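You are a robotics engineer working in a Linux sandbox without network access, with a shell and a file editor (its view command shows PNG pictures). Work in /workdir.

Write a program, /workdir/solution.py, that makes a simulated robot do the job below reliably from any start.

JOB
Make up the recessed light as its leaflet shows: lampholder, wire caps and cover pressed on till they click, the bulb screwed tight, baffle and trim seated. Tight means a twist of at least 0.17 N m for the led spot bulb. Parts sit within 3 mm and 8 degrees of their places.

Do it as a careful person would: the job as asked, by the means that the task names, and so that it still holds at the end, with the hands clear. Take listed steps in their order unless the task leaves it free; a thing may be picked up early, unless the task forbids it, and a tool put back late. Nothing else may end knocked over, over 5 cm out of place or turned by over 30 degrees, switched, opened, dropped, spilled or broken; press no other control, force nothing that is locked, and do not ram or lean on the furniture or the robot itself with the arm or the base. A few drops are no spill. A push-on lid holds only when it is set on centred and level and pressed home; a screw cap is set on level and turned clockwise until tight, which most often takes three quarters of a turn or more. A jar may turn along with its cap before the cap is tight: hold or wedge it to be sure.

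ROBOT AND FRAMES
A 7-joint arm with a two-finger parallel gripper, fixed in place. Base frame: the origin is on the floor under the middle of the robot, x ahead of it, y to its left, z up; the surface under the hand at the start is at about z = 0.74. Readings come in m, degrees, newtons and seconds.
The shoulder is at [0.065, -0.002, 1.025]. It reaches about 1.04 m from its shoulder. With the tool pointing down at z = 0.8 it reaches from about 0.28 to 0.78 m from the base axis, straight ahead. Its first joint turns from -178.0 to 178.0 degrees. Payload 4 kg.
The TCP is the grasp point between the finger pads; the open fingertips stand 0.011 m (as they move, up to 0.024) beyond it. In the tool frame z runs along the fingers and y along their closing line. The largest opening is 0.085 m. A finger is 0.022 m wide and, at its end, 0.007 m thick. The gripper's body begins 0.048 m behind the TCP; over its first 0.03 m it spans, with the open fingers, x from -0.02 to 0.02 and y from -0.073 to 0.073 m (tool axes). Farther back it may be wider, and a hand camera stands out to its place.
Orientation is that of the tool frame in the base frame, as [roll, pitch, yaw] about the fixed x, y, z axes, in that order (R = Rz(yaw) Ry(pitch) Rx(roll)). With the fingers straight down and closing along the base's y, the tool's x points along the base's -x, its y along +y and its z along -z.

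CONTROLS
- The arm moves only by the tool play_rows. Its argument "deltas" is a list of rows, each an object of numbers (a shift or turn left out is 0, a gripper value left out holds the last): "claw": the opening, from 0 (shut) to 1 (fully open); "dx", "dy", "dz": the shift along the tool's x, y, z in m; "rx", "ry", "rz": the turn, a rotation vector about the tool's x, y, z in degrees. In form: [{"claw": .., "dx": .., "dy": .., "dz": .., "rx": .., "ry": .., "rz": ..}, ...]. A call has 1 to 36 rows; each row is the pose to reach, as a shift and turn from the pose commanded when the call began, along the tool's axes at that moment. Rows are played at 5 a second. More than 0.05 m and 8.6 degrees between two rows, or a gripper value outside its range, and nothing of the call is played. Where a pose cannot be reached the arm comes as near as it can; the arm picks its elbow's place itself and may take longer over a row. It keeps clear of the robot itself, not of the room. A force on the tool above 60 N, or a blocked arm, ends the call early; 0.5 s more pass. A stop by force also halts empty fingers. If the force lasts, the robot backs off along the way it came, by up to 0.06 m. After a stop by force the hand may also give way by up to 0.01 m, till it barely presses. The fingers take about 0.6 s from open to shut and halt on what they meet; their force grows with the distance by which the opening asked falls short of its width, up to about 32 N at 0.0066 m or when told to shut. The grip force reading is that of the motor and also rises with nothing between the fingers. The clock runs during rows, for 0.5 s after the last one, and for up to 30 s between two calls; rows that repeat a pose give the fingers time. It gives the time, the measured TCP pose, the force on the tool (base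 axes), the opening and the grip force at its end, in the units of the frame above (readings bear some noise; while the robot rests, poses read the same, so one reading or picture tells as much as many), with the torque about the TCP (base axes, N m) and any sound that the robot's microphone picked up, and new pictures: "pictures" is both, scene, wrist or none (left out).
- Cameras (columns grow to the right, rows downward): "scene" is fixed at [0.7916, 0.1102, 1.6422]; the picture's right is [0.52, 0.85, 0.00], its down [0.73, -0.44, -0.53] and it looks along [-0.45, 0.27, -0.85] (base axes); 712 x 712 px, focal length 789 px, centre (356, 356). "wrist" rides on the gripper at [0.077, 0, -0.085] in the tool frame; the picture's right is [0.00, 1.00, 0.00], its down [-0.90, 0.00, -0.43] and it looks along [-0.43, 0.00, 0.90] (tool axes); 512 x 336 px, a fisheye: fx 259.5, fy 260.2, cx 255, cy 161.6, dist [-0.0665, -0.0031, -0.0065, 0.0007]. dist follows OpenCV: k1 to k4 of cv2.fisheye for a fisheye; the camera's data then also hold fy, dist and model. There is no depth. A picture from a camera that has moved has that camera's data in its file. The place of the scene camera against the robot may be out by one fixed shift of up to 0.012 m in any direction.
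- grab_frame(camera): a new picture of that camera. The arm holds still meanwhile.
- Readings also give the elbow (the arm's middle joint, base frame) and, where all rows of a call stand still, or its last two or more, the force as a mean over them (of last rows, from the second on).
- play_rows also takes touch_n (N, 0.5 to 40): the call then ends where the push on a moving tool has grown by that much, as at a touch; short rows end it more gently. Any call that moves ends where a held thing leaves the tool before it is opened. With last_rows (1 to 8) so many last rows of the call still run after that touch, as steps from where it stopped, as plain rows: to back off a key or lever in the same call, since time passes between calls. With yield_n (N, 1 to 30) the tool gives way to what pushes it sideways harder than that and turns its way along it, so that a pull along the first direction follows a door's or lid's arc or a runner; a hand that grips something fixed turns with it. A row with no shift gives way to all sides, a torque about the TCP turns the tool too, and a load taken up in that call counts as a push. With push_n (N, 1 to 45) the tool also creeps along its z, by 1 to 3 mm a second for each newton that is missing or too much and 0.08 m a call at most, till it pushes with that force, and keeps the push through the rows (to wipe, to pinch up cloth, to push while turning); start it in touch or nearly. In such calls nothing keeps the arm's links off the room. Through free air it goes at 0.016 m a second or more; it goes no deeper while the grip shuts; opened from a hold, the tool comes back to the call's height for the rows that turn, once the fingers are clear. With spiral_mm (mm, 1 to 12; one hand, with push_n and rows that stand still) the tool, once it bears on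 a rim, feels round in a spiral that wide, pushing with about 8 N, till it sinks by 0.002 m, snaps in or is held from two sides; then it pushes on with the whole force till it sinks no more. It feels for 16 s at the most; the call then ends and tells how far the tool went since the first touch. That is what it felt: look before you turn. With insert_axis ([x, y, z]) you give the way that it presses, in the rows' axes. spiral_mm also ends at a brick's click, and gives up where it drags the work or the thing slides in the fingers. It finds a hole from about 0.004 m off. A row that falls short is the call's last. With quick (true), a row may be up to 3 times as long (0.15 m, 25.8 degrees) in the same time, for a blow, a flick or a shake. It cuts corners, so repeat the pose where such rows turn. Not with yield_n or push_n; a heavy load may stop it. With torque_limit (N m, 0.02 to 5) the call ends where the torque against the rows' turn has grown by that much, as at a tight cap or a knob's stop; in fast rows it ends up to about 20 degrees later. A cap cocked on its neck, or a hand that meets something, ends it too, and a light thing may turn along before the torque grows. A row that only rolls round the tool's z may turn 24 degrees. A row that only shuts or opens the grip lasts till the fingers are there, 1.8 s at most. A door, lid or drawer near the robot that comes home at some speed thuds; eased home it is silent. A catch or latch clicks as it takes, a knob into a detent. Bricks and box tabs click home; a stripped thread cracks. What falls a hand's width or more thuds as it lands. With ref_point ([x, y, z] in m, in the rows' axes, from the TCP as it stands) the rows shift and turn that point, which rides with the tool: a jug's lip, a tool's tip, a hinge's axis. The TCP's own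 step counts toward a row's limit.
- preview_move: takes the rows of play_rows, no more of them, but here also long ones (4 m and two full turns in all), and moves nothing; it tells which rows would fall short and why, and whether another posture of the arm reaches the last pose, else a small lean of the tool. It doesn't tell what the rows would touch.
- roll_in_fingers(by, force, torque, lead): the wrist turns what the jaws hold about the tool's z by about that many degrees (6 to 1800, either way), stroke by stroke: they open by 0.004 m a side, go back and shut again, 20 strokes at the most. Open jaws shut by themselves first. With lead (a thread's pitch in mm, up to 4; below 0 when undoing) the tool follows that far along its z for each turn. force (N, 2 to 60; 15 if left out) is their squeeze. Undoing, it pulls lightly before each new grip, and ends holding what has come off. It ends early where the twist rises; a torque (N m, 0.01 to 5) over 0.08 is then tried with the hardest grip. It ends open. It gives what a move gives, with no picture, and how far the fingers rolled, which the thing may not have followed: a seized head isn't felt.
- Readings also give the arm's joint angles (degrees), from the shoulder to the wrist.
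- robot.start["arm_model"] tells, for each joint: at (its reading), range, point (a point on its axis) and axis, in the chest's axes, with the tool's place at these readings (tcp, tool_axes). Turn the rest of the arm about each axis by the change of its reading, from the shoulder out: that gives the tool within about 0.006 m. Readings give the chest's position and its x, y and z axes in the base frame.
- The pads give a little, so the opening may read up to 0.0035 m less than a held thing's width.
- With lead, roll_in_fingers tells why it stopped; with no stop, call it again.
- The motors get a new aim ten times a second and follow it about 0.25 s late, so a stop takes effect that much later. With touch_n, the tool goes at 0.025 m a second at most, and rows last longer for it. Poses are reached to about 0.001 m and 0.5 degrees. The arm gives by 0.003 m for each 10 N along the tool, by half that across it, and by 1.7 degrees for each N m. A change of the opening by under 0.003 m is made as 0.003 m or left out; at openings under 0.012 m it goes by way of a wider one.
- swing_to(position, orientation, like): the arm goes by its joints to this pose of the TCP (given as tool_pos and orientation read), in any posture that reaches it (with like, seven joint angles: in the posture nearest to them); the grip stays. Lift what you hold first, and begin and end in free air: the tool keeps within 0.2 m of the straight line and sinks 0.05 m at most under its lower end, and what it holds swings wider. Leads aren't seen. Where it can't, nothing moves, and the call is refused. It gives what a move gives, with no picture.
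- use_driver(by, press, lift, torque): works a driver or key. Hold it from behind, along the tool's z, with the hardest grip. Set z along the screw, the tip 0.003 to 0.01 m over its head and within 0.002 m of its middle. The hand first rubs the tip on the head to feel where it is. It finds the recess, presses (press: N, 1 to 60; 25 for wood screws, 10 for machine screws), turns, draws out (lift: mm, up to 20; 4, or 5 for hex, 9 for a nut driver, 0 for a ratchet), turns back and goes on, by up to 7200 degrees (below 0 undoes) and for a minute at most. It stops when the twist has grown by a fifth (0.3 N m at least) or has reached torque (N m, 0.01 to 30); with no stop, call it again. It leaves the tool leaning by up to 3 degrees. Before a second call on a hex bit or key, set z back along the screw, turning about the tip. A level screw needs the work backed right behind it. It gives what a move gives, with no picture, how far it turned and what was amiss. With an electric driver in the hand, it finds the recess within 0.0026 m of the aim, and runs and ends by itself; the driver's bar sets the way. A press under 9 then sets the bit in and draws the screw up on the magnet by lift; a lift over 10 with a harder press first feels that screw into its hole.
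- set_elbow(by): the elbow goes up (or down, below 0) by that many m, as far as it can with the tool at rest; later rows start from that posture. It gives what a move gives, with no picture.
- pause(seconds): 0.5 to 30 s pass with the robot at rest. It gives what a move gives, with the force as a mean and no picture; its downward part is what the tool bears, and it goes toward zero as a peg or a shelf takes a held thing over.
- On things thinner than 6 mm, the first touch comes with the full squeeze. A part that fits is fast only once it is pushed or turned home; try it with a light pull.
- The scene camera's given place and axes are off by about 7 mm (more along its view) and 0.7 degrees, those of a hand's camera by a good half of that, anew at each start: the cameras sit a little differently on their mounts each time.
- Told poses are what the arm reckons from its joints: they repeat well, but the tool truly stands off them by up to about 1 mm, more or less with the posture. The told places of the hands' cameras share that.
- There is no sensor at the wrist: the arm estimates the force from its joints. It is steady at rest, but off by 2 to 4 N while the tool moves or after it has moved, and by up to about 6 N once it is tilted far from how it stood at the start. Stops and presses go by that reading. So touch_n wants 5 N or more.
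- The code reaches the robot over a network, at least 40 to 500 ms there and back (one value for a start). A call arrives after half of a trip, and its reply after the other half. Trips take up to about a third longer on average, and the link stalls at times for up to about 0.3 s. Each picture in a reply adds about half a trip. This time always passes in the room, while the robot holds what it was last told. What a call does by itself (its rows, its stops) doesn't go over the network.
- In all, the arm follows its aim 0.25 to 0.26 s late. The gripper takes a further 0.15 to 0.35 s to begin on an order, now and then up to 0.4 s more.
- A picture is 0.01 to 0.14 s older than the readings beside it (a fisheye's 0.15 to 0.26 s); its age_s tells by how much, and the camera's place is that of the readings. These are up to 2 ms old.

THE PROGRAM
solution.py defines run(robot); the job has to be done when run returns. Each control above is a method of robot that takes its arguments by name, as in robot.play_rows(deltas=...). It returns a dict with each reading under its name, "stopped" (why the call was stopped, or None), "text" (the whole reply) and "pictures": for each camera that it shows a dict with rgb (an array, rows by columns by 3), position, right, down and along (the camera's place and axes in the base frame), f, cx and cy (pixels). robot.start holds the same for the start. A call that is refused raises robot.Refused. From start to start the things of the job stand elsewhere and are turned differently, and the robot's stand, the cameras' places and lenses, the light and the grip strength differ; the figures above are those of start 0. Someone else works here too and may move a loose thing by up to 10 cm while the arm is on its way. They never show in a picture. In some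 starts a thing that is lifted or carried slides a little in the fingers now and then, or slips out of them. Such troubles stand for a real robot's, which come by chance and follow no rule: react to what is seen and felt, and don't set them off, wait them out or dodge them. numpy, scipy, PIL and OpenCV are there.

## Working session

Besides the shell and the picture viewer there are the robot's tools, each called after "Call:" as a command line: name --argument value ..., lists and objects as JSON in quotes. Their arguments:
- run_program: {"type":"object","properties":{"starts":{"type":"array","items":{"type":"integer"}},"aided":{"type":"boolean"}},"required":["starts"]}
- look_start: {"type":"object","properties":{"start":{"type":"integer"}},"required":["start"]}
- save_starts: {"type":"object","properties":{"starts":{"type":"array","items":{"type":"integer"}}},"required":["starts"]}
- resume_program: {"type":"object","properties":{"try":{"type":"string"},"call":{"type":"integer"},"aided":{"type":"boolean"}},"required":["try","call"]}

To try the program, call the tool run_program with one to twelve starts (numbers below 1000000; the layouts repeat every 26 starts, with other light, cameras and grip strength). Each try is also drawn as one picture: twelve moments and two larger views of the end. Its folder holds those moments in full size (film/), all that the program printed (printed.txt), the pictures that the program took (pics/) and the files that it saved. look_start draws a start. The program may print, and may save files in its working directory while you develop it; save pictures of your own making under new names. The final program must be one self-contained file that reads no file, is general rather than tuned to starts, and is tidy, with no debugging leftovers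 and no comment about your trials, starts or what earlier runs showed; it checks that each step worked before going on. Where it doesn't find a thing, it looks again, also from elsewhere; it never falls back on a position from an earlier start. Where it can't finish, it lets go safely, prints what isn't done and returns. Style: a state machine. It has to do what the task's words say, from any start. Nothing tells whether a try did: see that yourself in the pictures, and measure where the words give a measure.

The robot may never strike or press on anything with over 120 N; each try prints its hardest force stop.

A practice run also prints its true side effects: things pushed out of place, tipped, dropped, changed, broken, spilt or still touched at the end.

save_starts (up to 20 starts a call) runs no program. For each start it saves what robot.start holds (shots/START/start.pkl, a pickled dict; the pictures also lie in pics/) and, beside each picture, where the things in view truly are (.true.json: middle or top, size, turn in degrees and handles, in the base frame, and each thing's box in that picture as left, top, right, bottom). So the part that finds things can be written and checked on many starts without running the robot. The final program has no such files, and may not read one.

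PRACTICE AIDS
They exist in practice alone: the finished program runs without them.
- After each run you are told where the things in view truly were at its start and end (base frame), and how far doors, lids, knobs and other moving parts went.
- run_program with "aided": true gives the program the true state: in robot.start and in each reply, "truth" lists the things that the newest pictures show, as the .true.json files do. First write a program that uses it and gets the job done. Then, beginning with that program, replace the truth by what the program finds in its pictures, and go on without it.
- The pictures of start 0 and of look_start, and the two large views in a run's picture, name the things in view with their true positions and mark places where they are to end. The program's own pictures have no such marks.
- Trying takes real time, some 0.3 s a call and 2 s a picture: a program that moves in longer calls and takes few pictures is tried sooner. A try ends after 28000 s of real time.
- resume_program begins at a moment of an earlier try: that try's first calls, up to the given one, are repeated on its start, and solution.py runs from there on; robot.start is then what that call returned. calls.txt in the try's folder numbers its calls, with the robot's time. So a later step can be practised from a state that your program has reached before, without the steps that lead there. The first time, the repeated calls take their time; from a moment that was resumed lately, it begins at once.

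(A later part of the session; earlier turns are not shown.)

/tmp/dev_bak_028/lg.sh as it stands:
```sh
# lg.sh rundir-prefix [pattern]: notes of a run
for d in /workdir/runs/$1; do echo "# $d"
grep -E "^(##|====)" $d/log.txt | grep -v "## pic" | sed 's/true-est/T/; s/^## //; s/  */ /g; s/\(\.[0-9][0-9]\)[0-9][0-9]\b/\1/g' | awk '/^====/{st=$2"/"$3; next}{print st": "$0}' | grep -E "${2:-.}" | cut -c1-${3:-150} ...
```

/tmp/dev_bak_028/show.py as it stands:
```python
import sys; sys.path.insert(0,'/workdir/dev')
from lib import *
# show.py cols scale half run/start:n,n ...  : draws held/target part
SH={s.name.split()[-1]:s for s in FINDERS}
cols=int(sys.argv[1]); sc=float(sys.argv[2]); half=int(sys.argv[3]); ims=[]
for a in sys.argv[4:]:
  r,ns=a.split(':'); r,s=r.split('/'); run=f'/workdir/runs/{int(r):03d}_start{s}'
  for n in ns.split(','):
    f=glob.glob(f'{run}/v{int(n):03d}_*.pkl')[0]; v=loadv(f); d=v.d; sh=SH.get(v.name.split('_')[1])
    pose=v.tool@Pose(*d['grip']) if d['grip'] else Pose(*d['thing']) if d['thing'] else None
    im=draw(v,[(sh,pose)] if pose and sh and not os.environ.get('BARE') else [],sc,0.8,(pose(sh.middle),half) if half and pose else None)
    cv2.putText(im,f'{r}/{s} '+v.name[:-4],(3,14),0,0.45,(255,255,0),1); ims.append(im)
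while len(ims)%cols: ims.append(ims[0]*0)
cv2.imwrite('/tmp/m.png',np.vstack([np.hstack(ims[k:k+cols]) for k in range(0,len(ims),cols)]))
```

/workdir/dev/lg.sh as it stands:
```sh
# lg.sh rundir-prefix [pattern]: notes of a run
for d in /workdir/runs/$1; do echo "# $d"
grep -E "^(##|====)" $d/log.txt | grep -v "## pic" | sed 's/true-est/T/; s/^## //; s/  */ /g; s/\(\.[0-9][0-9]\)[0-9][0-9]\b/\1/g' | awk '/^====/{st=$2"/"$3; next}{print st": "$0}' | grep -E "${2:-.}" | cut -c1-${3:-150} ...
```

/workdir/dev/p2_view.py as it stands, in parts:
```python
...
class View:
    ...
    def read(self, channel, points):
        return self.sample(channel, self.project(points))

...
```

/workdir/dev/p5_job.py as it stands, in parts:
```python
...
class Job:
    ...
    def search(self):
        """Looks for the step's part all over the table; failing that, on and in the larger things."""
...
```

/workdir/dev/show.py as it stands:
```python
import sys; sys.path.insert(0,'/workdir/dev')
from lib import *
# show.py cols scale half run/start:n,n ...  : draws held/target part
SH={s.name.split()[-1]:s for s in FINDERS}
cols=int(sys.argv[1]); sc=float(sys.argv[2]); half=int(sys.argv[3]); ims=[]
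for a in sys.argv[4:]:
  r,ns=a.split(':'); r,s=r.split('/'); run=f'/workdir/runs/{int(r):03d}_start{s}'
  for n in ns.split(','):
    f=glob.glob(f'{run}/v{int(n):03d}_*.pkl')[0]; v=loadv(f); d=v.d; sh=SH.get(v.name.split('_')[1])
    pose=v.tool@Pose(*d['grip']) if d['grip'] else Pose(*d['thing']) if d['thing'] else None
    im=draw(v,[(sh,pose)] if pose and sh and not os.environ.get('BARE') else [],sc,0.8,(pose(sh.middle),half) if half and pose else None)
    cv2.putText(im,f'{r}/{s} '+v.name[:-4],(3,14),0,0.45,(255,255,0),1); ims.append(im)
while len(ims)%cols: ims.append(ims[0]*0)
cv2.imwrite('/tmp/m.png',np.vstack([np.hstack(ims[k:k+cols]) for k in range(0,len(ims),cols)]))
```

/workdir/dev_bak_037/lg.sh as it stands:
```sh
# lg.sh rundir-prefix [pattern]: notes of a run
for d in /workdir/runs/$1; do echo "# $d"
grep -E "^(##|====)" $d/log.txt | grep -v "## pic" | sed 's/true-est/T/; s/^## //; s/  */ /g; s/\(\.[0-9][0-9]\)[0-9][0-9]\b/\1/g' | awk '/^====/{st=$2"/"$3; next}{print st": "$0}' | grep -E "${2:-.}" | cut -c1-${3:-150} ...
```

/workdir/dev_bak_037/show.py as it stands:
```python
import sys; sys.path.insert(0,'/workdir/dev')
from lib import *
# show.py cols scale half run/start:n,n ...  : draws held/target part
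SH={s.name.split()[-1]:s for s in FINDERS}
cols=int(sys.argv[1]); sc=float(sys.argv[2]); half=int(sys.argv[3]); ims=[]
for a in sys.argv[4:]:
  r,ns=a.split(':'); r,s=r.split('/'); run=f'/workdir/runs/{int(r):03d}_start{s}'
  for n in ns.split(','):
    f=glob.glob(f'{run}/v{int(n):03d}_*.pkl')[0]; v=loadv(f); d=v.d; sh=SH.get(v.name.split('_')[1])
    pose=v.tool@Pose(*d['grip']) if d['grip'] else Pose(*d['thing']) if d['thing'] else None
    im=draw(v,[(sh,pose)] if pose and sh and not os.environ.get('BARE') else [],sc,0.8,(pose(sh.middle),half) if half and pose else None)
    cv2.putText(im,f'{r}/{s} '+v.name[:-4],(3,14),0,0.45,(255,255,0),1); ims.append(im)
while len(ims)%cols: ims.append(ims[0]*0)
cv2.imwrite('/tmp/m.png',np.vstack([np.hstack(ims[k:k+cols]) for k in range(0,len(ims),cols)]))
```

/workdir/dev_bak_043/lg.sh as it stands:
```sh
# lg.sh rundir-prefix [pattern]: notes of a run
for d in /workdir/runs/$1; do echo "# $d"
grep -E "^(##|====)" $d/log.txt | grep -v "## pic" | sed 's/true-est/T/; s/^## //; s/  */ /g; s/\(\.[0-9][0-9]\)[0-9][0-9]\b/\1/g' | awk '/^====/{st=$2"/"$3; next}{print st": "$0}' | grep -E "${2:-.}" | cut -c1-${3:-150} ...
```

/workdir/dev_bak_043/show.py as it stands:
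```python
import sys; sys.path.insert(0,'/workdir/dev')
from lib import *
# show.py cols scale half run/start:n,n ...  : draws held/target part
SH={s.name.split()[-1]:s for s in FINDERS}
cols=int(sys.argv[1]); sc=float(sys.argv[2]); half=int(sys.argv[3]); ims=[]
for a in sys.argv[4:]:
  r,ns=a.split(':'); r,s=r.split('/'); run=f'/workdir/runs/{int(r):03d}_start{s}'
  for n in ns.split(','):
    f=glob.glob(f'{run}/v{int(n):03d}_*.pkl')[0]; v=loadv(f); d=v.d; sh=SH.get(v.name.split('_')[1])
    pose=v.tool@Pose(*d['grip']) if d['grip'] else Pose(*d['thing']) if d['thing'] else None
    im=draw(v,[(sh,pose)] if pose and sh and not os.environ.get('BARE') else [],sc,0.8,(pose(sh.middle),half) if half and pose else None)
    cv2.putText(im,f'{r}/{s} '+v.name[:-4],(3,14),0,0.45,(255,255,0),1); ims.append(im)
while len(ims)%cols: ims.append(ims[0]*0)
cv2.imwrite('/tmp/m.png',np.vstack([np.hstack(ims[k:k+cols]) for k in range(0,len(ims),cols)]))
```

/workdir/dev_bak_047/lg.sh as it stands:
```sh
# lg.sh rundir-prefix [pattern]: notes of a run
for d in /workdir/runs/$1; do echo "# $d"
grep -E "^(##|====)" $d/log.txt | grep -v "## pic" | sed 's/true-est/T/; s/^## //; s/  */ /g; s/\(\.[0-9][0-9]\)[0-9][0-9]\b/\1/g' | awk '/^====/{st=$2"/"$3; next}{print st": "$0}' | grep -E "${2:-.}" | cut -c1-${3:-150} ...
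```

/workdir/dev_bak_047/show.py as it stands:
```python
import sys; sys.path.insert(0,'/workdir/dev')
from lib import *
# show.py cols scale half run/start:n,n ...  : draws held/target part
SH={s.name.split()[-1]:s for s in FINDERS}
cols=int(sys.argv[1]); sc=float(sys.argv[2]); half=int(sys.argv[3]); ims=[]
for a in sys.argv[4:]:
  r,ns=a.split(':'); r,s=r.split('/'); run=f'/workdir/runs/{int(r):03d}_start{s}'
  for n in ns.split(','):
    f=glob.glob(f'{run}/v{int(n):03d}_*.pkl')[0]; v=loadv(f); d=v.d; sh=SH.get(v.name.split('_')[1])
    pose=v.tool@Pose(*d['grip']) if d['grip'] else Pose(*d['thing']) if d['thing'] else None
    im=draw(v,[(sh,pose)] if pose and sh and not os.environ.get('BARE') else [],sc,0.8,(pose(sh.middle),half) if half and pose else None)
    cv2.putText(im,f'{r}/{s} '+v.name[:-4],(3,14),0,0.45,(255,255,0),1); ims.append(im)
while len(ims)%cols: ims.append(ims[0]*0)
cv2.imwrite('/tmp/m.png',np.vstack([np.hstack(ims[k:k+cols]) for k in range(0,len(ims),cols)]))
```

```bash
cd /workdir && cat dev/p4_bench.py
```

```text
# ---------------------------------------------------------------- what is where

class Thing:
    """A thing on the bench. `view` is the picture that its pose was taken from."""

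    def __init__(self, shape, pose, quality=1.0, view=None):
        self.shape, self.pose, self.quality, self.view = shape, pose, quality, view
        self.fixed = shape in (HOUSING, LEAFLET)

    @property
    def middle(self):
        return self.pose(self.shape.middle)

    @property
    def range(self):
        return np.linalg.norm(self.view.eye.p - self.middle) if self.view else 0.3


class Bench:
    """The things found so far, kept up to date from each picture."""

    def __init__(self, housing, leaflet):
        self.housing, self.leaflet = housing, leaflet
        self.things = [Thing(HOUSING, housing), Thing(LEAFLET, leaflet)]
        self.mirages = []
        self.table_marks = [leaflet([x, y, 0]) for x in (-0.2, 0.2) for y in (0, 0.15)]

    def solids(self, without=None):
        return [solid for thing in self.things if thing is not without for solid in solids_of(thing.shape, thing.pose)]

    def loose(self, shape):
        return [thing for thing in self.things if thing.shape is shape and not thing.fixed]

    def left(self, shape):
        return shape.count - sum(thing.shape is shape and thing.fixed for thing in self.things)

    def forget(self, thing):
        self.things = [other for other in self.things if other is not thing]

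    def hidden(self, points, view, things):
        """Which points lie inside or behind one of the things."""
        rays = points + np.arange(0, 0.2, 0.003)[:, None, None] * unit(view.eye.p - points)
        gaps = [solid.gap(rays) for thing in things for solid in solids_of(thing.shape, thing.pose)]
        return (np.min(gaps, axis=(0, 1)) < 0) if gaps else np.zeros(len(points), bool)

    def in_plain_sight(self, thing, view):
        points = thing.pose(thing.shape.hull[::max(1, len(thing.shape.hull) // 20)])
        others = [other for other in self.things if other is not thing]
        shown = view.shows(points) & ~self.hidden(points, view, others)
        return np.linalg.norm(view.eye.p - thing.middle) < 0.3 and shown.mean() > 0.85

    def enter(self, new):
        """Takes in a sighting, unless it is off the bench or a part of something seen better."""
        x, y, _ = self.housing.inverse()(new.middle)
        if new.quality < 0.6 or not (-0.42 < x < 0.52 and -0.32 < y < 0.34):
            return
        doubted = any(shape is new.shape and np.linalg.norm(p - new.middle) < 0.02 for shape, p in self.mirages)
        if doubted and new.quality < 0.9 and new.range > 0.24:
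            return
        for old in self.loose(new.shape):
            apart = np.linalg.norm(old.middle - new.middle)
            if apart < new.shape.radius + 0.007:
                newer = old.view is not new.view
                better = new.quality - 0.8 * new.range > old.quality - 0.8 * old.range - 0.03 * newer
                moved = newer and apart > 0.006 and new.range < 0.3 and new.quality > 0.85
                if better or moved or old.view is None:
                    old.pose, old.quality, old.view = new.pose, new.quality, new.view
                return
        rivals = [thing for thing in self.things if thing.fixed or thing.shape is STAND or new.quality < 0.8]
        if not self.hidden(new.pose([UP * new.shape.height * 0.6]), new.view, rivals)[0]:
            self.things.append(new)

    def observe(self, view):
        """Takes in all that a picture shows on the table."""
        for shape, finder in FINDERS.items():
            for found in sorted(finder(view, TABLE) if self.left(shape) else (), key=lambda f: -f.quality):
                self.enter(Thing(shape, found.pose, found.quality, view))
        for thing in list(self.things):
            if not thing.fixed and thing.view is not view and self.in_plain_sight(thing, view):
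                there = fit(thing.shape, thing.pose, [view])
                if there.quality < 0.45 or (thing.shape is CAP and orangeness(view, there.pose(CAP.middle)) < 0.35):
                    self.forget(thing)
        for shape in FINDERS:
            ranked = sorted(self.loose(shape), key=lambda thing: -thing.quality - 0.1 * (thing.view is view))
            for thing in ranked[self.left(shape):]:
                if thing.quality < 0.8 or not self.left(shape):
                    self.forget(thing)

    def mark_table(self):
        """Notes that there is table under everything now known."""
        self.table_marks += [thing.middle for thing in self.things
                             if thing.quality > 0.8 and thing.shape is not LEAFLET]

    def on_table(self, points):
        """How far points lie inside the part of the table that things were seen on."""
        sides = ConvexHull(np.array(self.table_marks)[:, :2]).equations
        return -(points[..., :2] @ sides[:, :2].T + sides[:, 2]).max(-1)

    def harm(self, places):
        """How likely a part that fell from these places is to be lost: from high up, near an edge or over a hollow."""
        inside, height = self.on_table(places), places[..., 2] - TABLE
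        over_hollow = np.min([solid._replace(wall=0).side(places)
                              for solid in solids_of(HOUSING, self.housing) if solid.wall], axis=0) < 0.015
        return 1 + height / 0.03 * (0.5 + 8 * np.exp(-inside / 0.1)) + 12 * over_hollow + 1000 * np.maximum(-inside, 0)

    def grid(self):
        x, y = np.meshgrid(np.arange(-0.36, 0.48, 0.015), np.arange(-0.27, 0.3, 0.015))
        return self.housing(np.stack([x, y, 0 * x], axis=-1))

    def free_spots(self, thing, foot):
        """Places well inside the table and the arm's reach with room round them, the handiest first."""
        spots = self.grid().reshape(-1, 3)
        inside = self.on_table(spots)
        room = np.min([solid._replace(wall=0).gap(spots) for solid in self.solids(thing)], axis=0) - thing.shape.radius
        reach = np.linalg.norm((spots - foot)[:, :2], axis=1)
        cost = (100 * np.linalg.norm((spots - thing.middle)[:, :2], axis=1) + 1000 * np.maximum(0.06 - room, 0)
                + 500 * np.maximum(np.abs(reach - 0.51) - 0.11, 0) + 1000 * np.maximum(0.025 - inside, 0))
        cost[(room < 0.012) | (inside < 0)] = np.inf
        for count in range(10):
            best = np.argmin(cost)
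            if np.isfinite(cost[best]):
                yield spots[best], cost[best]
                cost[np.linalg.norm(spots - spots[best], axis=1) < 0.04 + 0.01 * count] = np.inf


# ---------------------------------------------------------------- choosing grasps

# How the fingers take a part: the tool's pose in the part's frame, and the opening that they shut to.
# A hold that isn't `final` serves only to move the part to a better place on the table.
# `span` is how wide the part lies between the fingers before they shut.
Hold = namedtuple("Hold", "tool width cost final span")


def hold(point, depth, width, slant, cost, final=True):
    """The fingertips `depth` beyond a point of the part, slanted from its axis about their closing line."""
    R = tool_down(0, slant)
    return Hold(Pose(np.array(point) - R[:, 2] * (fingertip(width) - depth), R), width, cost, final, width)


def turning_hold(slant):
    """A hold near one end of an overturned cover."""
    return hold((-0.03 * np.sign(slant), 0, COVER.height), 0.0, 0.060, slant, 0, False)


def edge_hold(side):
    """A hold by the faces of a trim ring that stands on its edge."""
    straight = hold((0, 0, 0), 0.014, 0.0105, 0, 20, False)
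    return straight._replace(tool=Pose(np.array([0, -0.075 * side, 0.0128]), turn([90 * side, 0, 0])) @ straight.tool)


def slants(least, most, step=15):
    return sorted({sign * slant for slant in range(least, most + 1, step) for sign in (1, -1)})


HOLDS = {
    HOLDER: [hold((0, 0, 0.026), 0.007, 0.038, s, 0.3 * abs(s), abs(s) <= 15) for s in slants(0, 105)]
    + [hold((0, 0, 0.012), 0.007, 0.038, s, 30, False) for s in slants(120, 165)],
    BULB: [hold((0, 0, 0.0555), 0.012, 0.050, s, 0.3 * abs(abs(s) - 34) + 20 * (s > 0), abs(s) < 80)
           for s in slants(14, 144, 10)]
    + [hold((0, 0, 0.012), 0.006, 0.026, s, 40, False) for s in slants(60, 135)],
    CAP: [hold((0, 0, 0.0115), depth, 0.014, s, 0.3 * abs(s) + 20 * (depth < 0.005))
          for s in slants(0, 15) for depth in (0.004, 0.009)]
    + [hold((0, 0, 0.0115), 0.004, 0.014, s, 0.5 * abs(abs(s) - 45) + 4 * (s > 0), False)
       for s in slants(31, 59, 7) + slants(75, 90)]
    + [hold((0, 0, 0.0075), 0.004, 0.014, s, 25, False) for s in slants(105, 135)],
    COVER: [hold((x, 0, 0.0), 0.0, 0.060, s, 0.4 * abs(s) + 500 * abs(x), abs(x) < 0.04 and abs(s) <= 40)
            for s in slants(0, 50, 10) for x in (0, -0.015, 0.015, -0.03, 0.03, -0.045, 0.045)]
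    + [turning_hold(s) for s in slants(120, 132, 6)]
    + [hold((0, 0, COVER.height), 0.0, 0.060, s, 5, False) for s in slants(150, 180)],
    BAFFLE: [hold((0, y, 0.019 + 0.00012 * abs(s)), 0.0, 0.008, s, abs(s))
             for s in slants(0, 15) for y in (-0.063, 0.063)],
    TRIM: [hold((0, y, 0.002), 0.0, 0.0225, s, 0.4 * abs(s)) for s in slants(0, 36, 12) for y in (-0.0638, 0.0638)]
    + [edge_hold(side) for side in (1, -1)],
}
LEAST_WIDTH = {HOLDER: 0.038, BULB: 0.050, CAP: 0.014, COVER: 0.060}
HOVER = 0.045
DETOUR, TIGHT = 45, 70
DRAG_SLANTS = (0, 15, 30, 45)

# `grip` is the part's pose in the tool frame; `play` is how far each finger opens off it.
Grasp = namedtuple("Grasp", "tool posture grip hold play cost")
Move = namedtuple("Move", "grasp place play final cost")
by_cost = attrgetter("cost")


def hover(tool):
    """The pose over a part that the hand comes from and goes back to, moving along its pads."""
    return tool.shifted(HOVER * unit(UP - tool.R[2, 1] * tool.R[:, 1]))


def settled(shape, pose):
    """Where a part that is put down in a pose comes to rest."""
    if shape is TRIM and pose.axis[2] < 0.9:
        return level(at_height(pose(shape.middle) - 0.025 * heading(bearing(pose.axis)), TABLE))
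    if shape is not COVER or not 0.1 < pose.axis[2] < 0.5:
        return pose
    yaw = bearing(-pose.axis)
    return level(at_height(pose.p + 0.04 * heading(yaw), TABLE), yaw)


class Planner:
    """Chooses how to take a part and where to put it, within the arm's reach and the room round the hand."""

    def __init__(self, arm, bench):
        self.arm, self.bench = arm, bench

    def snags(self, thing):
        """How often taking a part has gone wrong where it lies now."""
        return sum(np.linalg.norm(tool.p - thing.middle) < 0.04 for tool in self.arm.failed)

    def strain(self, tools, width, plays, solids):
        """The cost of working at each tool pose (inf where it can't be done), the fingers' play and the posture."""
        cost, play = np.full(len(tools), np.inf), np.zeros(len(tools))
        if not tools:
            return cost, play, np.zeros((0, 7))
        hovers = [hover(tool) for tool in tools]
        (low, posture), (high, above) = self.arm.ease(tools), self.arm.ease(hovers)
        margin = np.minimum(low, high)
        able = np.nonzero((margin > 7) & (np.abs(posture - above).max(1) < 45))[0]
        wrist = hand(width)[hand(width)[:, 2] < -0.03]
        able = able[clearance(wrist, [tools[k] for k in able], [TABLE_TOP]) > 0.006]
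        for poses in (tools, hovers):
            able = able[clearance(hand(width), [poses[k] for k in able], solids, 0.002) > 0.0005]
        for each in plays:
            gap = clearance(hand(width + 2 * each), [tools[k] for k in able], solids, 0.01)
            tight = 3000 * (0.01 - gap) + 2500 * (plays[0] - each) + 15000 * np.maximum(0.004 - gap, 0)
            better = (gap > 0.0015) & (tight < cost[able])
            cost[able[better]], play[able[better]] = tight[better], each
            able = able[gap < 0.01]
        cost += 2 * np.maximum(20 - margin, 0) + np.maximum(np.abs(posture[:, 0]) - 75, 0) + 6 * (posture[:, 5] < 0)
        for k in np.nonzero(np.isfinite(cost))[0]:
            cost[k] += 40 * (self.arm.setbacks(tools[k]) + self.arm.setbacks(hovers[k]))
        return cost, play, posture

    def grasps(self, shape, pose, solids, final_only=False):
        """For each hold that can be had on a part, the best way to get it."""
        floor = max(pose(shape.hull)[:, 2].min(), TABLE)
        spins = [pose @ level([0, 0, 0], spin) for spin in range(0, 360, 180 if shape is COVER else 15)]
        options = []
        for each in HOLDS[shape]:
            for spun in spins if each.final or not final_only else ():
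                tool = spun @ each.tool
                if tool.axis[2] < -0.46 and abs(tool.R[2, 1]) < {CAP: 0.14, TRIM: 0.72}.get(shape, 0.52):
                    up = unit(UP - tool.R[2, 1] * tool.R[:, 1])
                    tips = tool(hand(each.width)[hand(each.width)[:, 2] > 0])
                    options.append((each, spun, tool.shifted(up * max(0, floor + 0.0013 - tips[:, 2].min()) / up[2])))
        return self.rated(options, solids)

    def pinches(self, shape, pose, solids):
        """Ways to pinch a part across however it lies, askew, shallow or off centre if need be."""
        middle, hull, core = pose(shape.middle), pose(shape.hull), pose(shape.edges[0].points)
        floor, top = max(hull[:, 2].min(), TABLE) + 0.0013, hull[:, 2].max()
        friction_cone = circle(0.36, 1.0, 12)[:, [0, 2, 1]]
        offsets = np.array(list(product(np.linspace(-1, 1, 7) * (0.003 + 0.7 * shape.radius), np.linspace(0, 0.85, 6))))
        options = []
        for yaw, slant in product(bearing(self.bench.housing.R[:, 0]) + np.arange(0, 360, 5), slants(0, 45)):
            R = tool_down(yaw, slant)
            across = (hull - middle) @ R[:, 1]
            span = np.ceil(np.ptp(across) * 500) / 500
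            tips = (at_height(middle, floor + 0.011 * abs(R[2, 0])) + R[:, 1] * (across.min() + across.max()) / 2
                    + offsets @ [heading(yaw), UP * (top - floor)])
            good = np.full(len(tips), span < 0.074)
            for side in (1, -1):
                rim = core[np.argmax(core @ R @ friction_cone.T * side, axis=0)]
                face = (np.vstack([rim + k * (rim.mean(0) - rim) for k in (0.1, 0.4, 0.7, 1)]) - tips[:, None]) @ R
                good &= ((np.abs(face[..., 0]) < 0.007) & (face[..., 2] < -0.0045) & (face[..., 2] > -0.03)).any(1)
            for tip in tips[good]:
                tool = Pose(tip - R[:, 2] * fingertip(span), R)
                off_centre = np.linalg.norm(tip - 0.006 * R[:, 2] - core.mean(0)) / shape.radius
                cost = 20 * off_centre + 0.3 * abs(slant) + 1000 * (span - LEAST_WIDTH[shape])
                options.append((Hold(pose.inverse() @ tool, LEAST_WIDTH[shape], cost, False, span), pose, tool))
        return self.rated(options, solids)

    def rated(self, options, solids):
        """Of the options (hold, part's pose, tool's pose), the best grasp for each hold, the best first."""
        best = {}
        for span in {each.span for each, _, _ in options}:
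            alike = [option for option in options if option[0].span == span]
            strains = self.strain([tool for _, _, tool in alike], span, (0.008, 0.005, 0.0025), solids)
            for (each, spun, tool), cost, play, posture in zip(alike, *strains):
                cost += each.cost + 25 * abs(tool.R[2, 1])
                if np.isfinite(cost) and (id(each) not in best or cost < best[id(each)].cost):
                    best[id(each)] = Grasp(tool, posture, tool.inverse() @ spun, each, play, cost)
        return sorted(best.values(), key=by_cost)

    def placings(self, grasp, places, solids, final):
        """The moves that bring a grasped part to one of the places, the best first."""
        places = [place for place in places if (place @ grasp.grip.inverse()).axis[2] < (-0.25 if final else -0.46)]
        tools = [place @ grasp.grip.inverse() for place in places]
        costs, plays, postures = self.strain(tools, grasp.hold.span, (0.005, 0.002), solids)
        costs += 0.06 * np.abs(postures - grasp.posture).max(1) + 15 * (postures[:, 5] * grasp.posture[5] < 0)
        return [Move(grasp, places[k], plays[k], final, grasp.cost + costs[k])
                for k in np.argsort(costs) if np.isfinite(costs[k])]

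    def homes(self, shape, home):
        return [home @ level([0, 0, 0], spin) for spin in range(0, 360, 180 if shape is COVER else 15)]

    def straight_home(self, shape, grasps, home, solids):
        best = None
        for grasp in grasps:
            if grasp.hold.final and (best is None or grasp.cost < best.cost - 3):
                for move in self.placings(grasp, self.homes(shape, home), solids, True)[:1]:
                    best = move if best is None or move.cost < best.cost else best
        return best

    def rests(self, thing, spot, upright, solids):
        """The ways to put a part down at a spot: upright, or else such that it is easily taken up and turned.

        A cover or trim ring that can't be laid flat is stood on its edge, leaning so that it falls the right way."""
        shape, yaws = thing.shape, range(0, 360, 20)
        overturned = shape is COVER and thing.pose.axis[2] < 0
        if upright and overturned:
            poses = [lying(COVER, spot, yaw, 18) for yaw in yaws]
        elif upright and shape is TRIM and thing.pose.axis[2] < 0.8:
            poses = [resting(TRIM, spot, turn(UP * yaw) @ turn([tilt, 0, 0])) for yaw in yaws for tilt in (0, 45)]
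        elif upright:
            return [level(spot, yaw) for yaw in yaws] if shape is not BULB else []
        elif overturned or shape in (HOLDER, BULB, CAP):
            poses = [reversed_ends(COVER, level(spot, yaw)) if overturned else
                     lying(shape, spot, yaw, BULB_RISE * (shape is BULB)) @ level([0, 0, 0], 180) for yaw in yaws]
            onward = turning_hold(-126) if overturned else hold(shape.middle, 0.0, 2 * shape.radius, -45, 0)
            costs = self.strain([pose @ onward.tool for pose in poses], onward.width, (0.008,), solids)[0]
            poses = [pose for pose, cost in zip(poses, costs) if cost <= min(costs.min() + 8, 25)]
        else:
            return []
        return [pose @ level([0, 0, 0], spin) for pose in poses for spin in (0, 180)]

    def ways_aside(self, thing, grasps, manner):
        """The moves that put a part down at a free spot, "upright", "handy" or "as held", the best first."""
        solids, moves = self.bench.solids(thing), []
        for spot, cost in self.bench.free_spots(thing, self.arm.kin.foot) if grasps else ():
            while moves and moves[0].cost < grasps[0].cost + cost + 5:
                yield moves.pop(0)
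            if manner == "as held":
                held = grasps[0].tool @ grasps[0].grip
                places = [resting(thing.shape, spot, turn(UP * yaw) @ held.R) for yaw in range(0, 360, 20)]
            else:
                places = self.rests(thing, spot, manner == "upright", solids)
            here = [move for grasp in grasps for move in self.placings(grasp, places, solids, False)[:1]]
            moves += [move._replace(cost=move.cost + cost) for move in sorted(here, key=by_cost)[:1]]
            moves.sort(key=by_cost)
        yield from moves

    def plan(self, thing, pose, home, detours=2):
        """The best move home, else to a resting place from which at most `detours` - 1 more are needed."""
        solids = self.bench.solids(thing)
        grasps = self.grasps(thing.shape, pose, solids, not detours)
        direct = self.straight_home(thing.shape, grasps, home, solids)
        if not detours or not grasps or (direct and direct.cost < DETOUR + 15):
            return direct
        options = [direct] if direct else []
        for manner in ("upright", "handy"):
            for move in islice(self.ways_aside(thing, grasps[:8], manner), 3 * detours):
                if options and move.cost + DETOUR > min(map(by_cost, options)):
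                    break
                then = self.plan(thing, settled(thing.shape, move.place), home, detours - 1)
                if then:
                    options.append(move._replace(cost=move.cost + DETOUR + then.cost))
                    break
        return min(options, key=by_cost, default=None)

    def rescue(self, thing, home):
        """A move that only takes a part out of a tight place to one from which it can be brought home, or None."""
        grasps = self.pinches(thing.shape, thing.pose, self.bench.solids(thing)) if thing.shape in LEAST_WIDTH else []
        for move in self.ways_aside(thing, grasps[:4], "as held"):
            then = self.plan(thing, move.place, home)
            if then and then.grasp.cost < DETOUR:
                return move
        return None

    def safest_track(self, start, end, radius, reach):
        """The track over the bench with the least harm from a fall along it, for a load of a radius, within a reach."""
        cells = self.bench.grid()
        for solid in self.arm.solids:
            cells[..., 2] = np.maximum(cells[..., 2], solid.top * (solid._replace(wall=0).side(cells) < radius))
        index, cells = np.arange(cells[..., 0].size).reshape(cells.shape[:2]), cells.reshape(-1, 3) + UP * 0.011
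        out = np.linalg.norm((cells - self.arm.kin.foot)[:, :2], axis=1)
        harm = self.bench.harm(cells) + 1000 * np.maximum(np.maximum(out - reach, 0.33 - out), 0)
        a, b = np.hstack([[p.ravel(), q.ravel()] for p, q in (
            (index[1:], index[:-1]), (index[:, 1:], index[:, :-1]),
            (index[1:, 1:], index[:-1, :-1]), (index[1:, :-1], index[:-1, 1:]))])
        weights = np.linalg.norm(cells[a] - cells[b], axis=1) * (harm[a] + harm[b])
        graph = coo_matrix((weights, (a, b)), (len(cells), len(cells)))
        first, last = (np.argmin(np.linalg.norm((cells - p)[:, :2], axis=1)) for p in (start, end))
        onward, path = dijkstra(graph, False, last, True)[1], [first]
        while path[-1] != last:
            path.append(onward[path[-1]])
        return np.vstack([start, gaussian_filter1d(cells[path], 1.5, axis=0, mode="nearest")[1:-1], end])

    def tracks(self, goal, margin):
        """Tracks for the load to a goal: straight, bowed to either side, and the safest ones."""
        arm, middle = self.arm, self.arm.load.mean(0)
        start, end = arm.pose(middle), goal(middle)
        radius = np.linalg.norm((arm.load - middle) @ goal.R[:2].T, axis=1).max() + margin + 0.01
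        share, length = np.linspace(0, 1, 20)[:, None], np.linalg.norm(end - start)
        aside = np.sin(np.pi * share) * np.cross(UP, unit(at_height(end - start, 0)))
        bowed = [start + share * (end - start) + bow * aside
                 for bow in (0, -0.08, 0.08, -0.16, 0.16) if abs(bow) <= length]
        return bowed + [self.safest_track(start, end, radius, reach) for reach in (0.76, 0.7, 0.64) if length > 0.05]

    def risk(self, way):
        """The harm that a fall would do to the load, summed along a way."""
        loads = ride(self.arm.load, [self.arm.pose] + way)
        lowest = np.column_stack([loads[..., :2].mean(1), loads[..., 2].min(1)])
        harm = self.bench.harm(lowest)
        return (harm[1:] + harm[:-1]) @ np.maximum(np.linalg.norm(np.diff(lowest, axis=0), axis=1), 0.018)

    def carry_way(self, goal, margin):
        """The way to a goal with the least risk that the arm can follow in rows, or None."""
        ways = [way for track in self.tracks(goal, margin) for way in self.arm.low_ways(track, goal, margin)]
        return next(filter(self.arm.can_follow, sorted(ways, key=lambda way: self.risk(way + [goal]))), None)

    def carry_swing(self, goal, margin):
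        """The postures on the way to a goal by the joints with the least risk; none if there is no such way."""
        swings = [self.arm.low_swing(track, goal, margin) for track in self.tracks(goal, margin)]
        return min((swing for swing in swings if swing is not None), default=[],
                   key=lambda swing: self.risk(self.arm.kin.poses(swing) + [goal]))

    def pressing(self, point, width, solids, slants=(0,), yaws=range(0, 360, 15), shift=None):
        """The easiest tool pose with the fingertips on a point, which can go on by a shift if one is given; or None."""
        tools = [Pose(point - R[:, 2] * fingertip(width) + UP * 0.011 * abs(R[2, 0]), R)
                 for R in (tool_down(yaw, slant) for yaw in yaws for slant in slants)]
        costs, _, postures = self.strain(tools, width, (0.0,), solids)
        costs += [0.5 * angle_between(tool.axis, -UP) for tool in tools]
        costs += 0.05 * np.abs(postures - self.arm.joints).max(1)
        if shift is not None:
            onward, _, ends = self.strain([tool.shifted(shift) for tool in tools], width, (0.0,), solids)
            costs += np.where(np.abs(ends - postures).max(1) < 45, onward, np.inf)
        return tools[np.argmin(costs)] if np.isfinite(costs.min()) else None

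    def slide(self, thing):
        """A free way along the table to where a part that can't be gripped can be, or None."""
        solids, options = self.bench.solids(thing), []
        ways = heading(bearing(self.bench.housing.R[:, 0]) + np.arange(0, 360, 30))
        for shift in (length * way for length in (0.03, 0.05, 0.07, 0.1) for way in ways):
            end = thing.pose.shifted(shift)
            gaps = clearance(thing.shape.hull, between(thing.pose, end, 10), solids)
            if gaps.min() >= min(0.008, gaps[0] - 0.0005) and self.bench.on_table(end.p) > 0:
                options += [(grasp.cost + 100 * np.linalg.norm(shift), shift)
                            for grasp in self.grasps(thing.shape, end, solids)[:1]]
        top = thing.pose(UP * thing.shape.height)
        return next((shift for _, shift in sorted(options, key=lambda option: option[0])
                     if self.pressing(top, 0.0, solids, DRAG_SLANTS, shift=shift)), None)
```

```bash
cd /workdir && sh dev/lg.sh "050_start195" "^bulb" 190 | head -60; grep -n "====" runs/050_start195/log.txt | sed -n 8,30p
```

```text
# /workdir/runs/050_start195
bulb/measure: located [0.26 0.47 0.75] 0.87 no truth
bulb/measure: measured 0.90 0.95 sense no truth
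bulb/plan: move True 20.64 15.04 tool [0.21 0.46 0.77] [ 0.34 0.084 -0.93] w 0.05 0.00 0.00 to [0.34 0.60 0.789 ] [0. 0. 1.]
bulb/pick: pre q 1.00 [-0.076 -0.27 0. ] no truth
bulb/pick: grip q 0.73 moved [-0. -0.36 0.60] 0.00 no truth
bulb/carry: way 22 0.10
bulb/carry: grip q 0.27 moved [-0. 0.93 1.96] 0.00 no truth
bulb/carry: swung q 0.45 0.01 6.93
bulb/carry: swung q 0.57 0.02 16.25
bulb/insert: landed 21.92
bulb/insert: pushed 21.95
bulb/insert: grip q 0.32 moved [-0. 0.61 1.32] 0.00 no truth
bulb/insert: !! spiral 21.95
bulb/insert: spiralled 16.47
bulb/carry: way 2 0.09
bulb/carry: !! FAULT the bulb slipped out of the fingers
bulb/examine: !! examined 0.84 [-0.02 0.00 0.07] no truth
bulb/measure: located [0.343 0.60 0.82] 0.84 no truth
bulb/measure: measured 0.69 0.69 sense no truth
bulb/measure: measured 0.71 0.72 sense no truth
bulb/plan: move False 146.66 44.19 tool [0.33 0.61 0.83] [ 0.19 -0.09 -0.97] w 0.02 0.00 0.00 to [0.22 0.51 0.75] [ 0.73 -0.61 0.27]
bulb/pick: pre q 0.82 [-0.29 -0.57 0. ] no truth
bulb/pick: grip q 0.45 moved [-0. -0.19 -1.06] 0.00 no truth
bulb/carry: way 28 0.10
bulb/carry: grip q 0.42 moved [-0. -0.01 -0.94] 0.00 no truth
bulb/carry: swung q 0.92 0.00 1.08
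bulb/carry: swung q 0.92 0.00 1.08
bulb/set_down: landed -1.85
bulb/measure: located [0.21 0.51 0.75] 1.00 no truth
bulb/measure: measured 0.98 1.00 sense no truth
bulb/plan: move True 8.59 1.95 tool [0.26 0.47 0.77] [-0.459 0.46 -0.759 ] w 0.05 0.00 0.00 to [0.34 0.60 0.789 ] [0. 0. 1.]
bulb/pick: pre q 0.00 [0. 0. 0.] no truth
bulb/pick: !! moved? 0.00
bulb/locate: !! not where it was 1.00 [0.24 0.49 0.76] no truth
bulb/measure: located [0.17 0.56 0.75] 1.00 no truth
bulb/measure: measured 0.80 0.93 sense no truth
bulb/plan: move True 11.52 3.27 tool [0.20 0.51 0.77] [-0.34 0.55 -0.76] w 0.05 0.00 0.00 to [0.34 0.60 0.789 ] [0. 0. 1.]
bulb/pick: pre q 0.98 [-0.97 -0.49 0. ] no truth
bulb/pick: grip q 0.94 moved [-0. 0.34 2.06] 0.00 no truth
bulb/carry: way 22 0.10
bulb/carry: grip q 0.86 moved [-0. 0.10 -0.37] 0.00 no truth
bulb/insert: landed 1.10
bulb/insert: pushed 1.10
bulb/screw: proud -0.30 0
46:==== lampholder carry
51:==== lampholder insert
61:==== lampholder press
72:==== lampholder advance
73:==== bulb locate
77:==== bulb measure
84:==== bulb plan
86:==== bulb pick
95:==== bulb draw_out
96:==== bulb carry
103:==== bulb insert
115:==== bulb carry
119:==== bulb recover
121:==== bulb examine
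130:==== bulb measure
140:==== bulb plan
142:==== bulb pick
153:==== bulb draw_out
154:==== bulb carry
161:==== bulb set_down
167:==== bulb locate
171:==== bulb measure
176:==== bulb plan
```

```bash
cd /workdir && sh dev/lg.sh "050*" "bulb/(insert|carry|pick): (grip q|landed|pushed|slid|swung)" 120 | grep -v "^#" | head -90
```

```text
bulb/pick: grip q 0.67 moved [-0. 0.19 0.33] 0.00 no truth
bulb/carry: grip q 0.70 moved [-0. -0.33 0.93] 0.00 no truth
bulb/insert: landed 2.13
bulb/insert: pushed 2.03
bulb/pick: grip q 0.88 moved [0. 0.28 1.83] 0.00 no truth
bulb/carry: grip q 0.50 moved [-0. 0.01 -0.03] 0.00 no truth
bulb/carry: swung q 0.62 0.00 1.57
bulb/carry: swung q 0.67 0.01 24.61
bulb/insert: landed 0.87
bulb/insert: pushed 0.88
bulb/pick: grip q 0.68 moved [ 0. -0.60 -4.63] 0.00 no truth
bulb/carry: grip q 0.60 moved [0. 0.73 0.39] 0.00 no truth
bulb/carry: swung q 0.77 0.00 0.70
bulb/carry: swung q 0.77 0.00 0.70
bulb/insert: landed 0.56
bulb/insert: pushed 0.56
bulb/pick: grip q 0.73 moved [-0. -0.36 0.60] 0.00 no truth
bulb/carry: grip q 0.27 moved [-0. 0.93 1.96] 0.00 no truth
bulb/carry: swung q 0.45 0.01 6.93
bulb/carry: swung q 0.57 0.02 16.25
bulb/insert: landed 21.92
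bulb/insert: pushed 21.95
bulb/insert: grip q 0.32 moved [-0. 0.61 1.32] 0.00 no truth
bulb/pick: grip q 0.45 moved [-0. -0.19 -1.06] 0.00 no truth
bulb/carry: grip q 0.42 moved [-0. -0.01 -0.94] 0.00 no truth
bulb/carry: swung q 0.92 0.00 1.08
bulb/carry: swung q 0.92 0.00 1.08
bulb/pick: grip q 0.94 moved [-0. 0.34 2.06] 0.00 no truth
bulb/carry: grip q 0.86 moved [-0. 0.10 -0.37] 0.00 no truth
bulb/insert: landed 1.10
bulb/insert: pushed 1.10
bulb/pick: grip q 0.75 moved [ 0. -0.09 -0.52] 0.00 no truth
bulb/carry: grip q 0.64 moved [ 0. -0.16 0.72] 0.00 no truth
bulb/carry: swung q 0.76 0.00 1.50
bulb/carry: swung q 0.76 0.00 1.46
bulb/insert: landed 1.05
bulb/insert: pushed 0.97
bulb/pick: grip q 0.70 moved [-0. -0.13 0.02] 0.00 no truth
bulb/carry: grip q 0.81 moved [ 0. -0.49 -0.80] 0.00 no truth
bulb/insert: landed 0.95
bulb/insert: pushed 0.96
bulb/pick: grip q 0.72 moved [-0. 0.31 2.06] 0.00 no truth
bulb/carry: grip q 0.82 moved [-0. -0.34 0.43] 0.00 no truth
bulb/insert: landed 2.23
bulb/insert: pushed 2.21
bulb/pick: grip q 0.79 moved [-0. 0.621 -2.15] 0.00 no truth
bulb/carry: grip q 0.76 moved [-0. -0.26 0.17] 0.00 no truth
bulb/insert: landed 1.20
bulb/insert: pushed 1.20
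bulb/pick: grip q 0.83 moved [ 0. 0.11 -0.805 ] 0.00 no truth
bulb/carry: grip q 0.60 moved [ 0. -0.17 0.64] 0.00 no truth
bulb/carry: swung q 0.83 0.00 2.00
bulb/carry: swung q 0.82 0.00 2.61
bulb/insert: landed 1.03
bulb/insert: pushed 1.03
bulb/pick: grip q 0.85 moved [-0. 0.12 0.51] 0.00 no truth
bulb/carry: grip q 0.82 moved [-0. 0.156 -0.07] 0.00 no truth
bulb/insert: landed 2.13
bulb/insert: pushed 2.10
bulb/pick: grip q 0.66 moved [-0. -0.253 -0.48] 0.00 no truth
bulb/carry: grip q 0.83 moved [-0. -0.23 0.20] 0.00 no truth
bulb/insert: landed 1.08
bulb/insert: pushed 1.10
bulb/pick: grip q 0.77 moved [ 0. -0.52 5.473 ] 0.00 no truth
bulb/carry: grip q 0.38 moved [-0. 0.10 -2.64] 0.00 no truth
bulb/carry: swung q 0.89 0.00 1.00
bulb/carry: swung q 0.89 0.00 1.00
bulb/insert: landed 0.64
bulb/insert: pushed 0.64
```

```bash
cd /workdir && sed -n 86,120p runs/050_start195/log.txt | cut -c1-330; ls runs/050_start195/*.pkl | sed -n 12,22p
```

```text
==== bulb pick
t: 126.9 | p: [0.213 0.4638 0.8219] | o: [179.8 -21.0 14.5] | force: [0.0 -0.9 1.9] | torque: [0.23 0.23 0.0] | width: 0.0851 | q: [107.6 40.4 35.6 107.5 -5.8 29.4 -61.4]
## pic v015_bulb_pick.pkl
## pre q 1.0000 [-0.076  -0.2778  0.    ] no truth
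t: 128.5 | p: [0.2131 0.4638 0.8218] | o: [179.7 -21.0 14.6] | force: [-0.2 -0.7 1.7] | torque: [0.19 0.23 -0.09] | width: 0.0664 | q: [107.6 40.4 35.5 107.4 -5.8 29.4 -61.4]
t: 131.4 | p: [0.2122 0.4639 0.7757] | o: [179.7 -21.0 14.6] | force: [-1.8 0.1 3.2] | torque: [0.05 0.02 0.28] | width: 0.0664 | q: [105.7 45.6 32.6 108.6 -7.8 23.1 -61.6]
t: 133.3 | p: [0.2122 0.4639 0.776] | o: [179.8 -21.0 14.2] | force: [-1.4 -0.7 2.6] | torque: [0.12 0.18 0.11] | width: 0.0499 | q: [105.9 45.6 32.8 108.6 -7.9 23.3 -61.9]
## pic v016_bulb_pick.pkl
## grip q 0.7353 moved [-0.     -0.3694  0.6099] 0.0000 no truth
==== bulb draw_out
==== bulb carry
## way 22 0.1016
t: 140.0 | p: [0.3471 0.6042 0.8954] | o: [179.8 54.1 -30.0] | force: [0.6 -1.7 0.4] | torque: [-0.21 -0.18 0.09] | width: 0.0445 | q: [43.8 70.0 1.2 36.9 -52.0 93.4 -66.4]
## pic v017_bulb_carry.pkl
## grip q 0.2794 moved [-0.      0.9302  1.9648] 0.0000 no truth
## swung q 0.4559 0.0158 6.9348
## swung q 0.5735 0.0239 16.2548
==== bulb insert
t: 143.0 | p: [0.347 0.6045 0.8726] | o: [179.8 54.1 -29.9] | force: [0.4 -0.4 3.2] | torque: [-0.33 -0.32 0.35] | width: 0.0445 | q: [44.4 71.6 3.3 37.5 -53.7 92.6 -64.2] | stopped in row 7: TOUCH
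t: 144.3 | p: [0.3469 0.6041 0.8726] | o: [-179.7 54.1 -30.0] | force: [-0.3 -0.7 2.6] | torque: [-0.38 -0.15 0.26] | width: 0.0445 | q: [44.3 71.0 3.1 38.9 -53.7 91.7 -63.6] | stopped in row 3: TOUCH
## landed 21.9277
t: 146.3 | p: [0.3471 0.604 0.8726] | o: [-179.7 54.3 -29.8] | force: [-0.2 -1.0 5.5] | torque: [-0.36 -0.09 0.28] | width: 0.0445 | q: [44.2 71.2 3.0 38.7 -53.8 91.8 -63.6]
## pushed 21.9575
## pic v018_bulb_insert.pkl
## grip q 0.3235 moved [-0.      0.6163  1.3242] 0.0000 no truth
## !! spiral 21.9575
t: 150.7 | p: [0.3498 0.6055 0.8671] | o: [-179.9 54.4 -30.0] | force: [0.6 -0.9 0.5] | torque: [-0.24 -0.13 0.21] | width: 0.0432 | q: [44.0 72.4 2.7 37.1 -53.6 92.2 -64.0] | the tool went since the first touch: [0.0028 0.0014 -0.0054] | stopped in row 6: the held thing left the tool
## spiralled 16.4724
t: 152.9 | p: [0.3499 0.6052 0.8951] | o: [-179.8 54.4 -30.0] | force: [0.0 -1.1 -0.4] | torque: [0.03 0.03 -0.08] | width: 0.0432 | q: [43.9 70.4 2.5 36.4 -53.4 93.7 -66.2]
==== bulb carry
## way 2 0.0940
t: 154.4 | p: [0.3466 0.6047 0.8959] | o: [179.4 54.1 -30.1] | force: [0.1 -1.5 0.2] | torque: [0.01 -0.25 0.02] | width: 0.0432 | q: [44.2 70.3 2.5 36.2 -53.1 94.2 -66.6]
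## !! FAULT the bulb slipped out of the fingers
==== bulb recover
t: 156.0 | p: [0.347 0.6043 0.9666] | o: [179.7 53.9 -30.0] | force: [0.3 -1.1 1.3] | torque: [-0.27 -0.15 0.14] | width: 0.0432 | q: [43.9 66.3 1.8 31.9 -52.9 98.9 -73.2]
runs/050_start195/v012_lampholder_carry.pkl
runs/050_start195/v013_bulb_locate.pkl
runs/050_start195/v014_bulb_measure.pkl
runs/050_start195/v015_bulb_pick.pkl
runs/050_start195/v016_bulb_pick.pkl
runs/050_start195/v017_bulb_carry.pkl
runs/050_start195/v018_bulb_insert.pkl
runs/050_start195/v019_bulb_examine.pkl
runs/050_start195/v020_bulb_examine.pkl
runs/050_start195/v021_bulb_examine.pkl
runs/050_start195/v022_bulb_measure.pkl
```

```bash
cd /workdir && cat > /tmp/wd.py <<'E'
import glob,re
rows=[]
for d in sorted(glob.glob('runs/04[0-9]*')+glob.glob('runs/050*')):
    try: L=open(d+'/log.txt').read().split('\n')
    except: continue
    st=None; w=None; w0=None
    for l in L:
        if l.startswith('===='):
            _,part,state=l.split()[:3]
            if st and st[1]=='pick' and state in('draw_out','carry'): w0=w
            if st and st[1]=='carry' and state in('insert','set_down') and w0: rows.append((part,state,w0,w,d))
            st=(part,state)
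        m=re.search(r'width: ([0-9.]+)',l)
        if m: w=float(m.group(1))
import collections
for part in 'lampholder bulb cap cover baffle trim'.split():
    R=[r for r in rows if r[0]==part]
    print(part,len(R))
    print('  ',sorted(collections.Counter(round((r[3]-r[2])*1000*2)/2 for r in R).items()))
    for r in R:
        if abs(r[3]-r[2])>0.0012: print('     ',r)
E
python3 /tmp/wd.py; python3 dev/show.py 3 1.0 0 50/195:16,17,18
```

```text
lampholder 76
   [(-0.5, 7), (0.0, 69)]
bulb 59
   [(-5.5, 1), (-4.0, 1), (-3.0, 1), (-0.5, 2), (0.0, 53), (5.5, 1)]
      ('bulb', 'insert', 0.0497, 0.0455, 'runs/044_start164')
      ('bulb', 'set_down', 0.0497, 0.0468, 'runs/044_start164')
      ('bulb', 'set_down', 0.0493, 0.0548, 'runs/048_start185')
      ('bulb', 'insert', 0.0499, 0.0445, 'runs/050_start195')
cap 352
   [(-0.5, 5), (0.0, 347)]
cover 54
   [(0.0, 52), (0.5, 1), (2.0, 1)]
      ('cover', 'insert', 0.06, 0.0621, 'runs/048_start184')
baffle 34
   [(-0.5, 2), (0.0, 32)]
trim 33
   [(-0.5, 2), (0.0, 31)]
```

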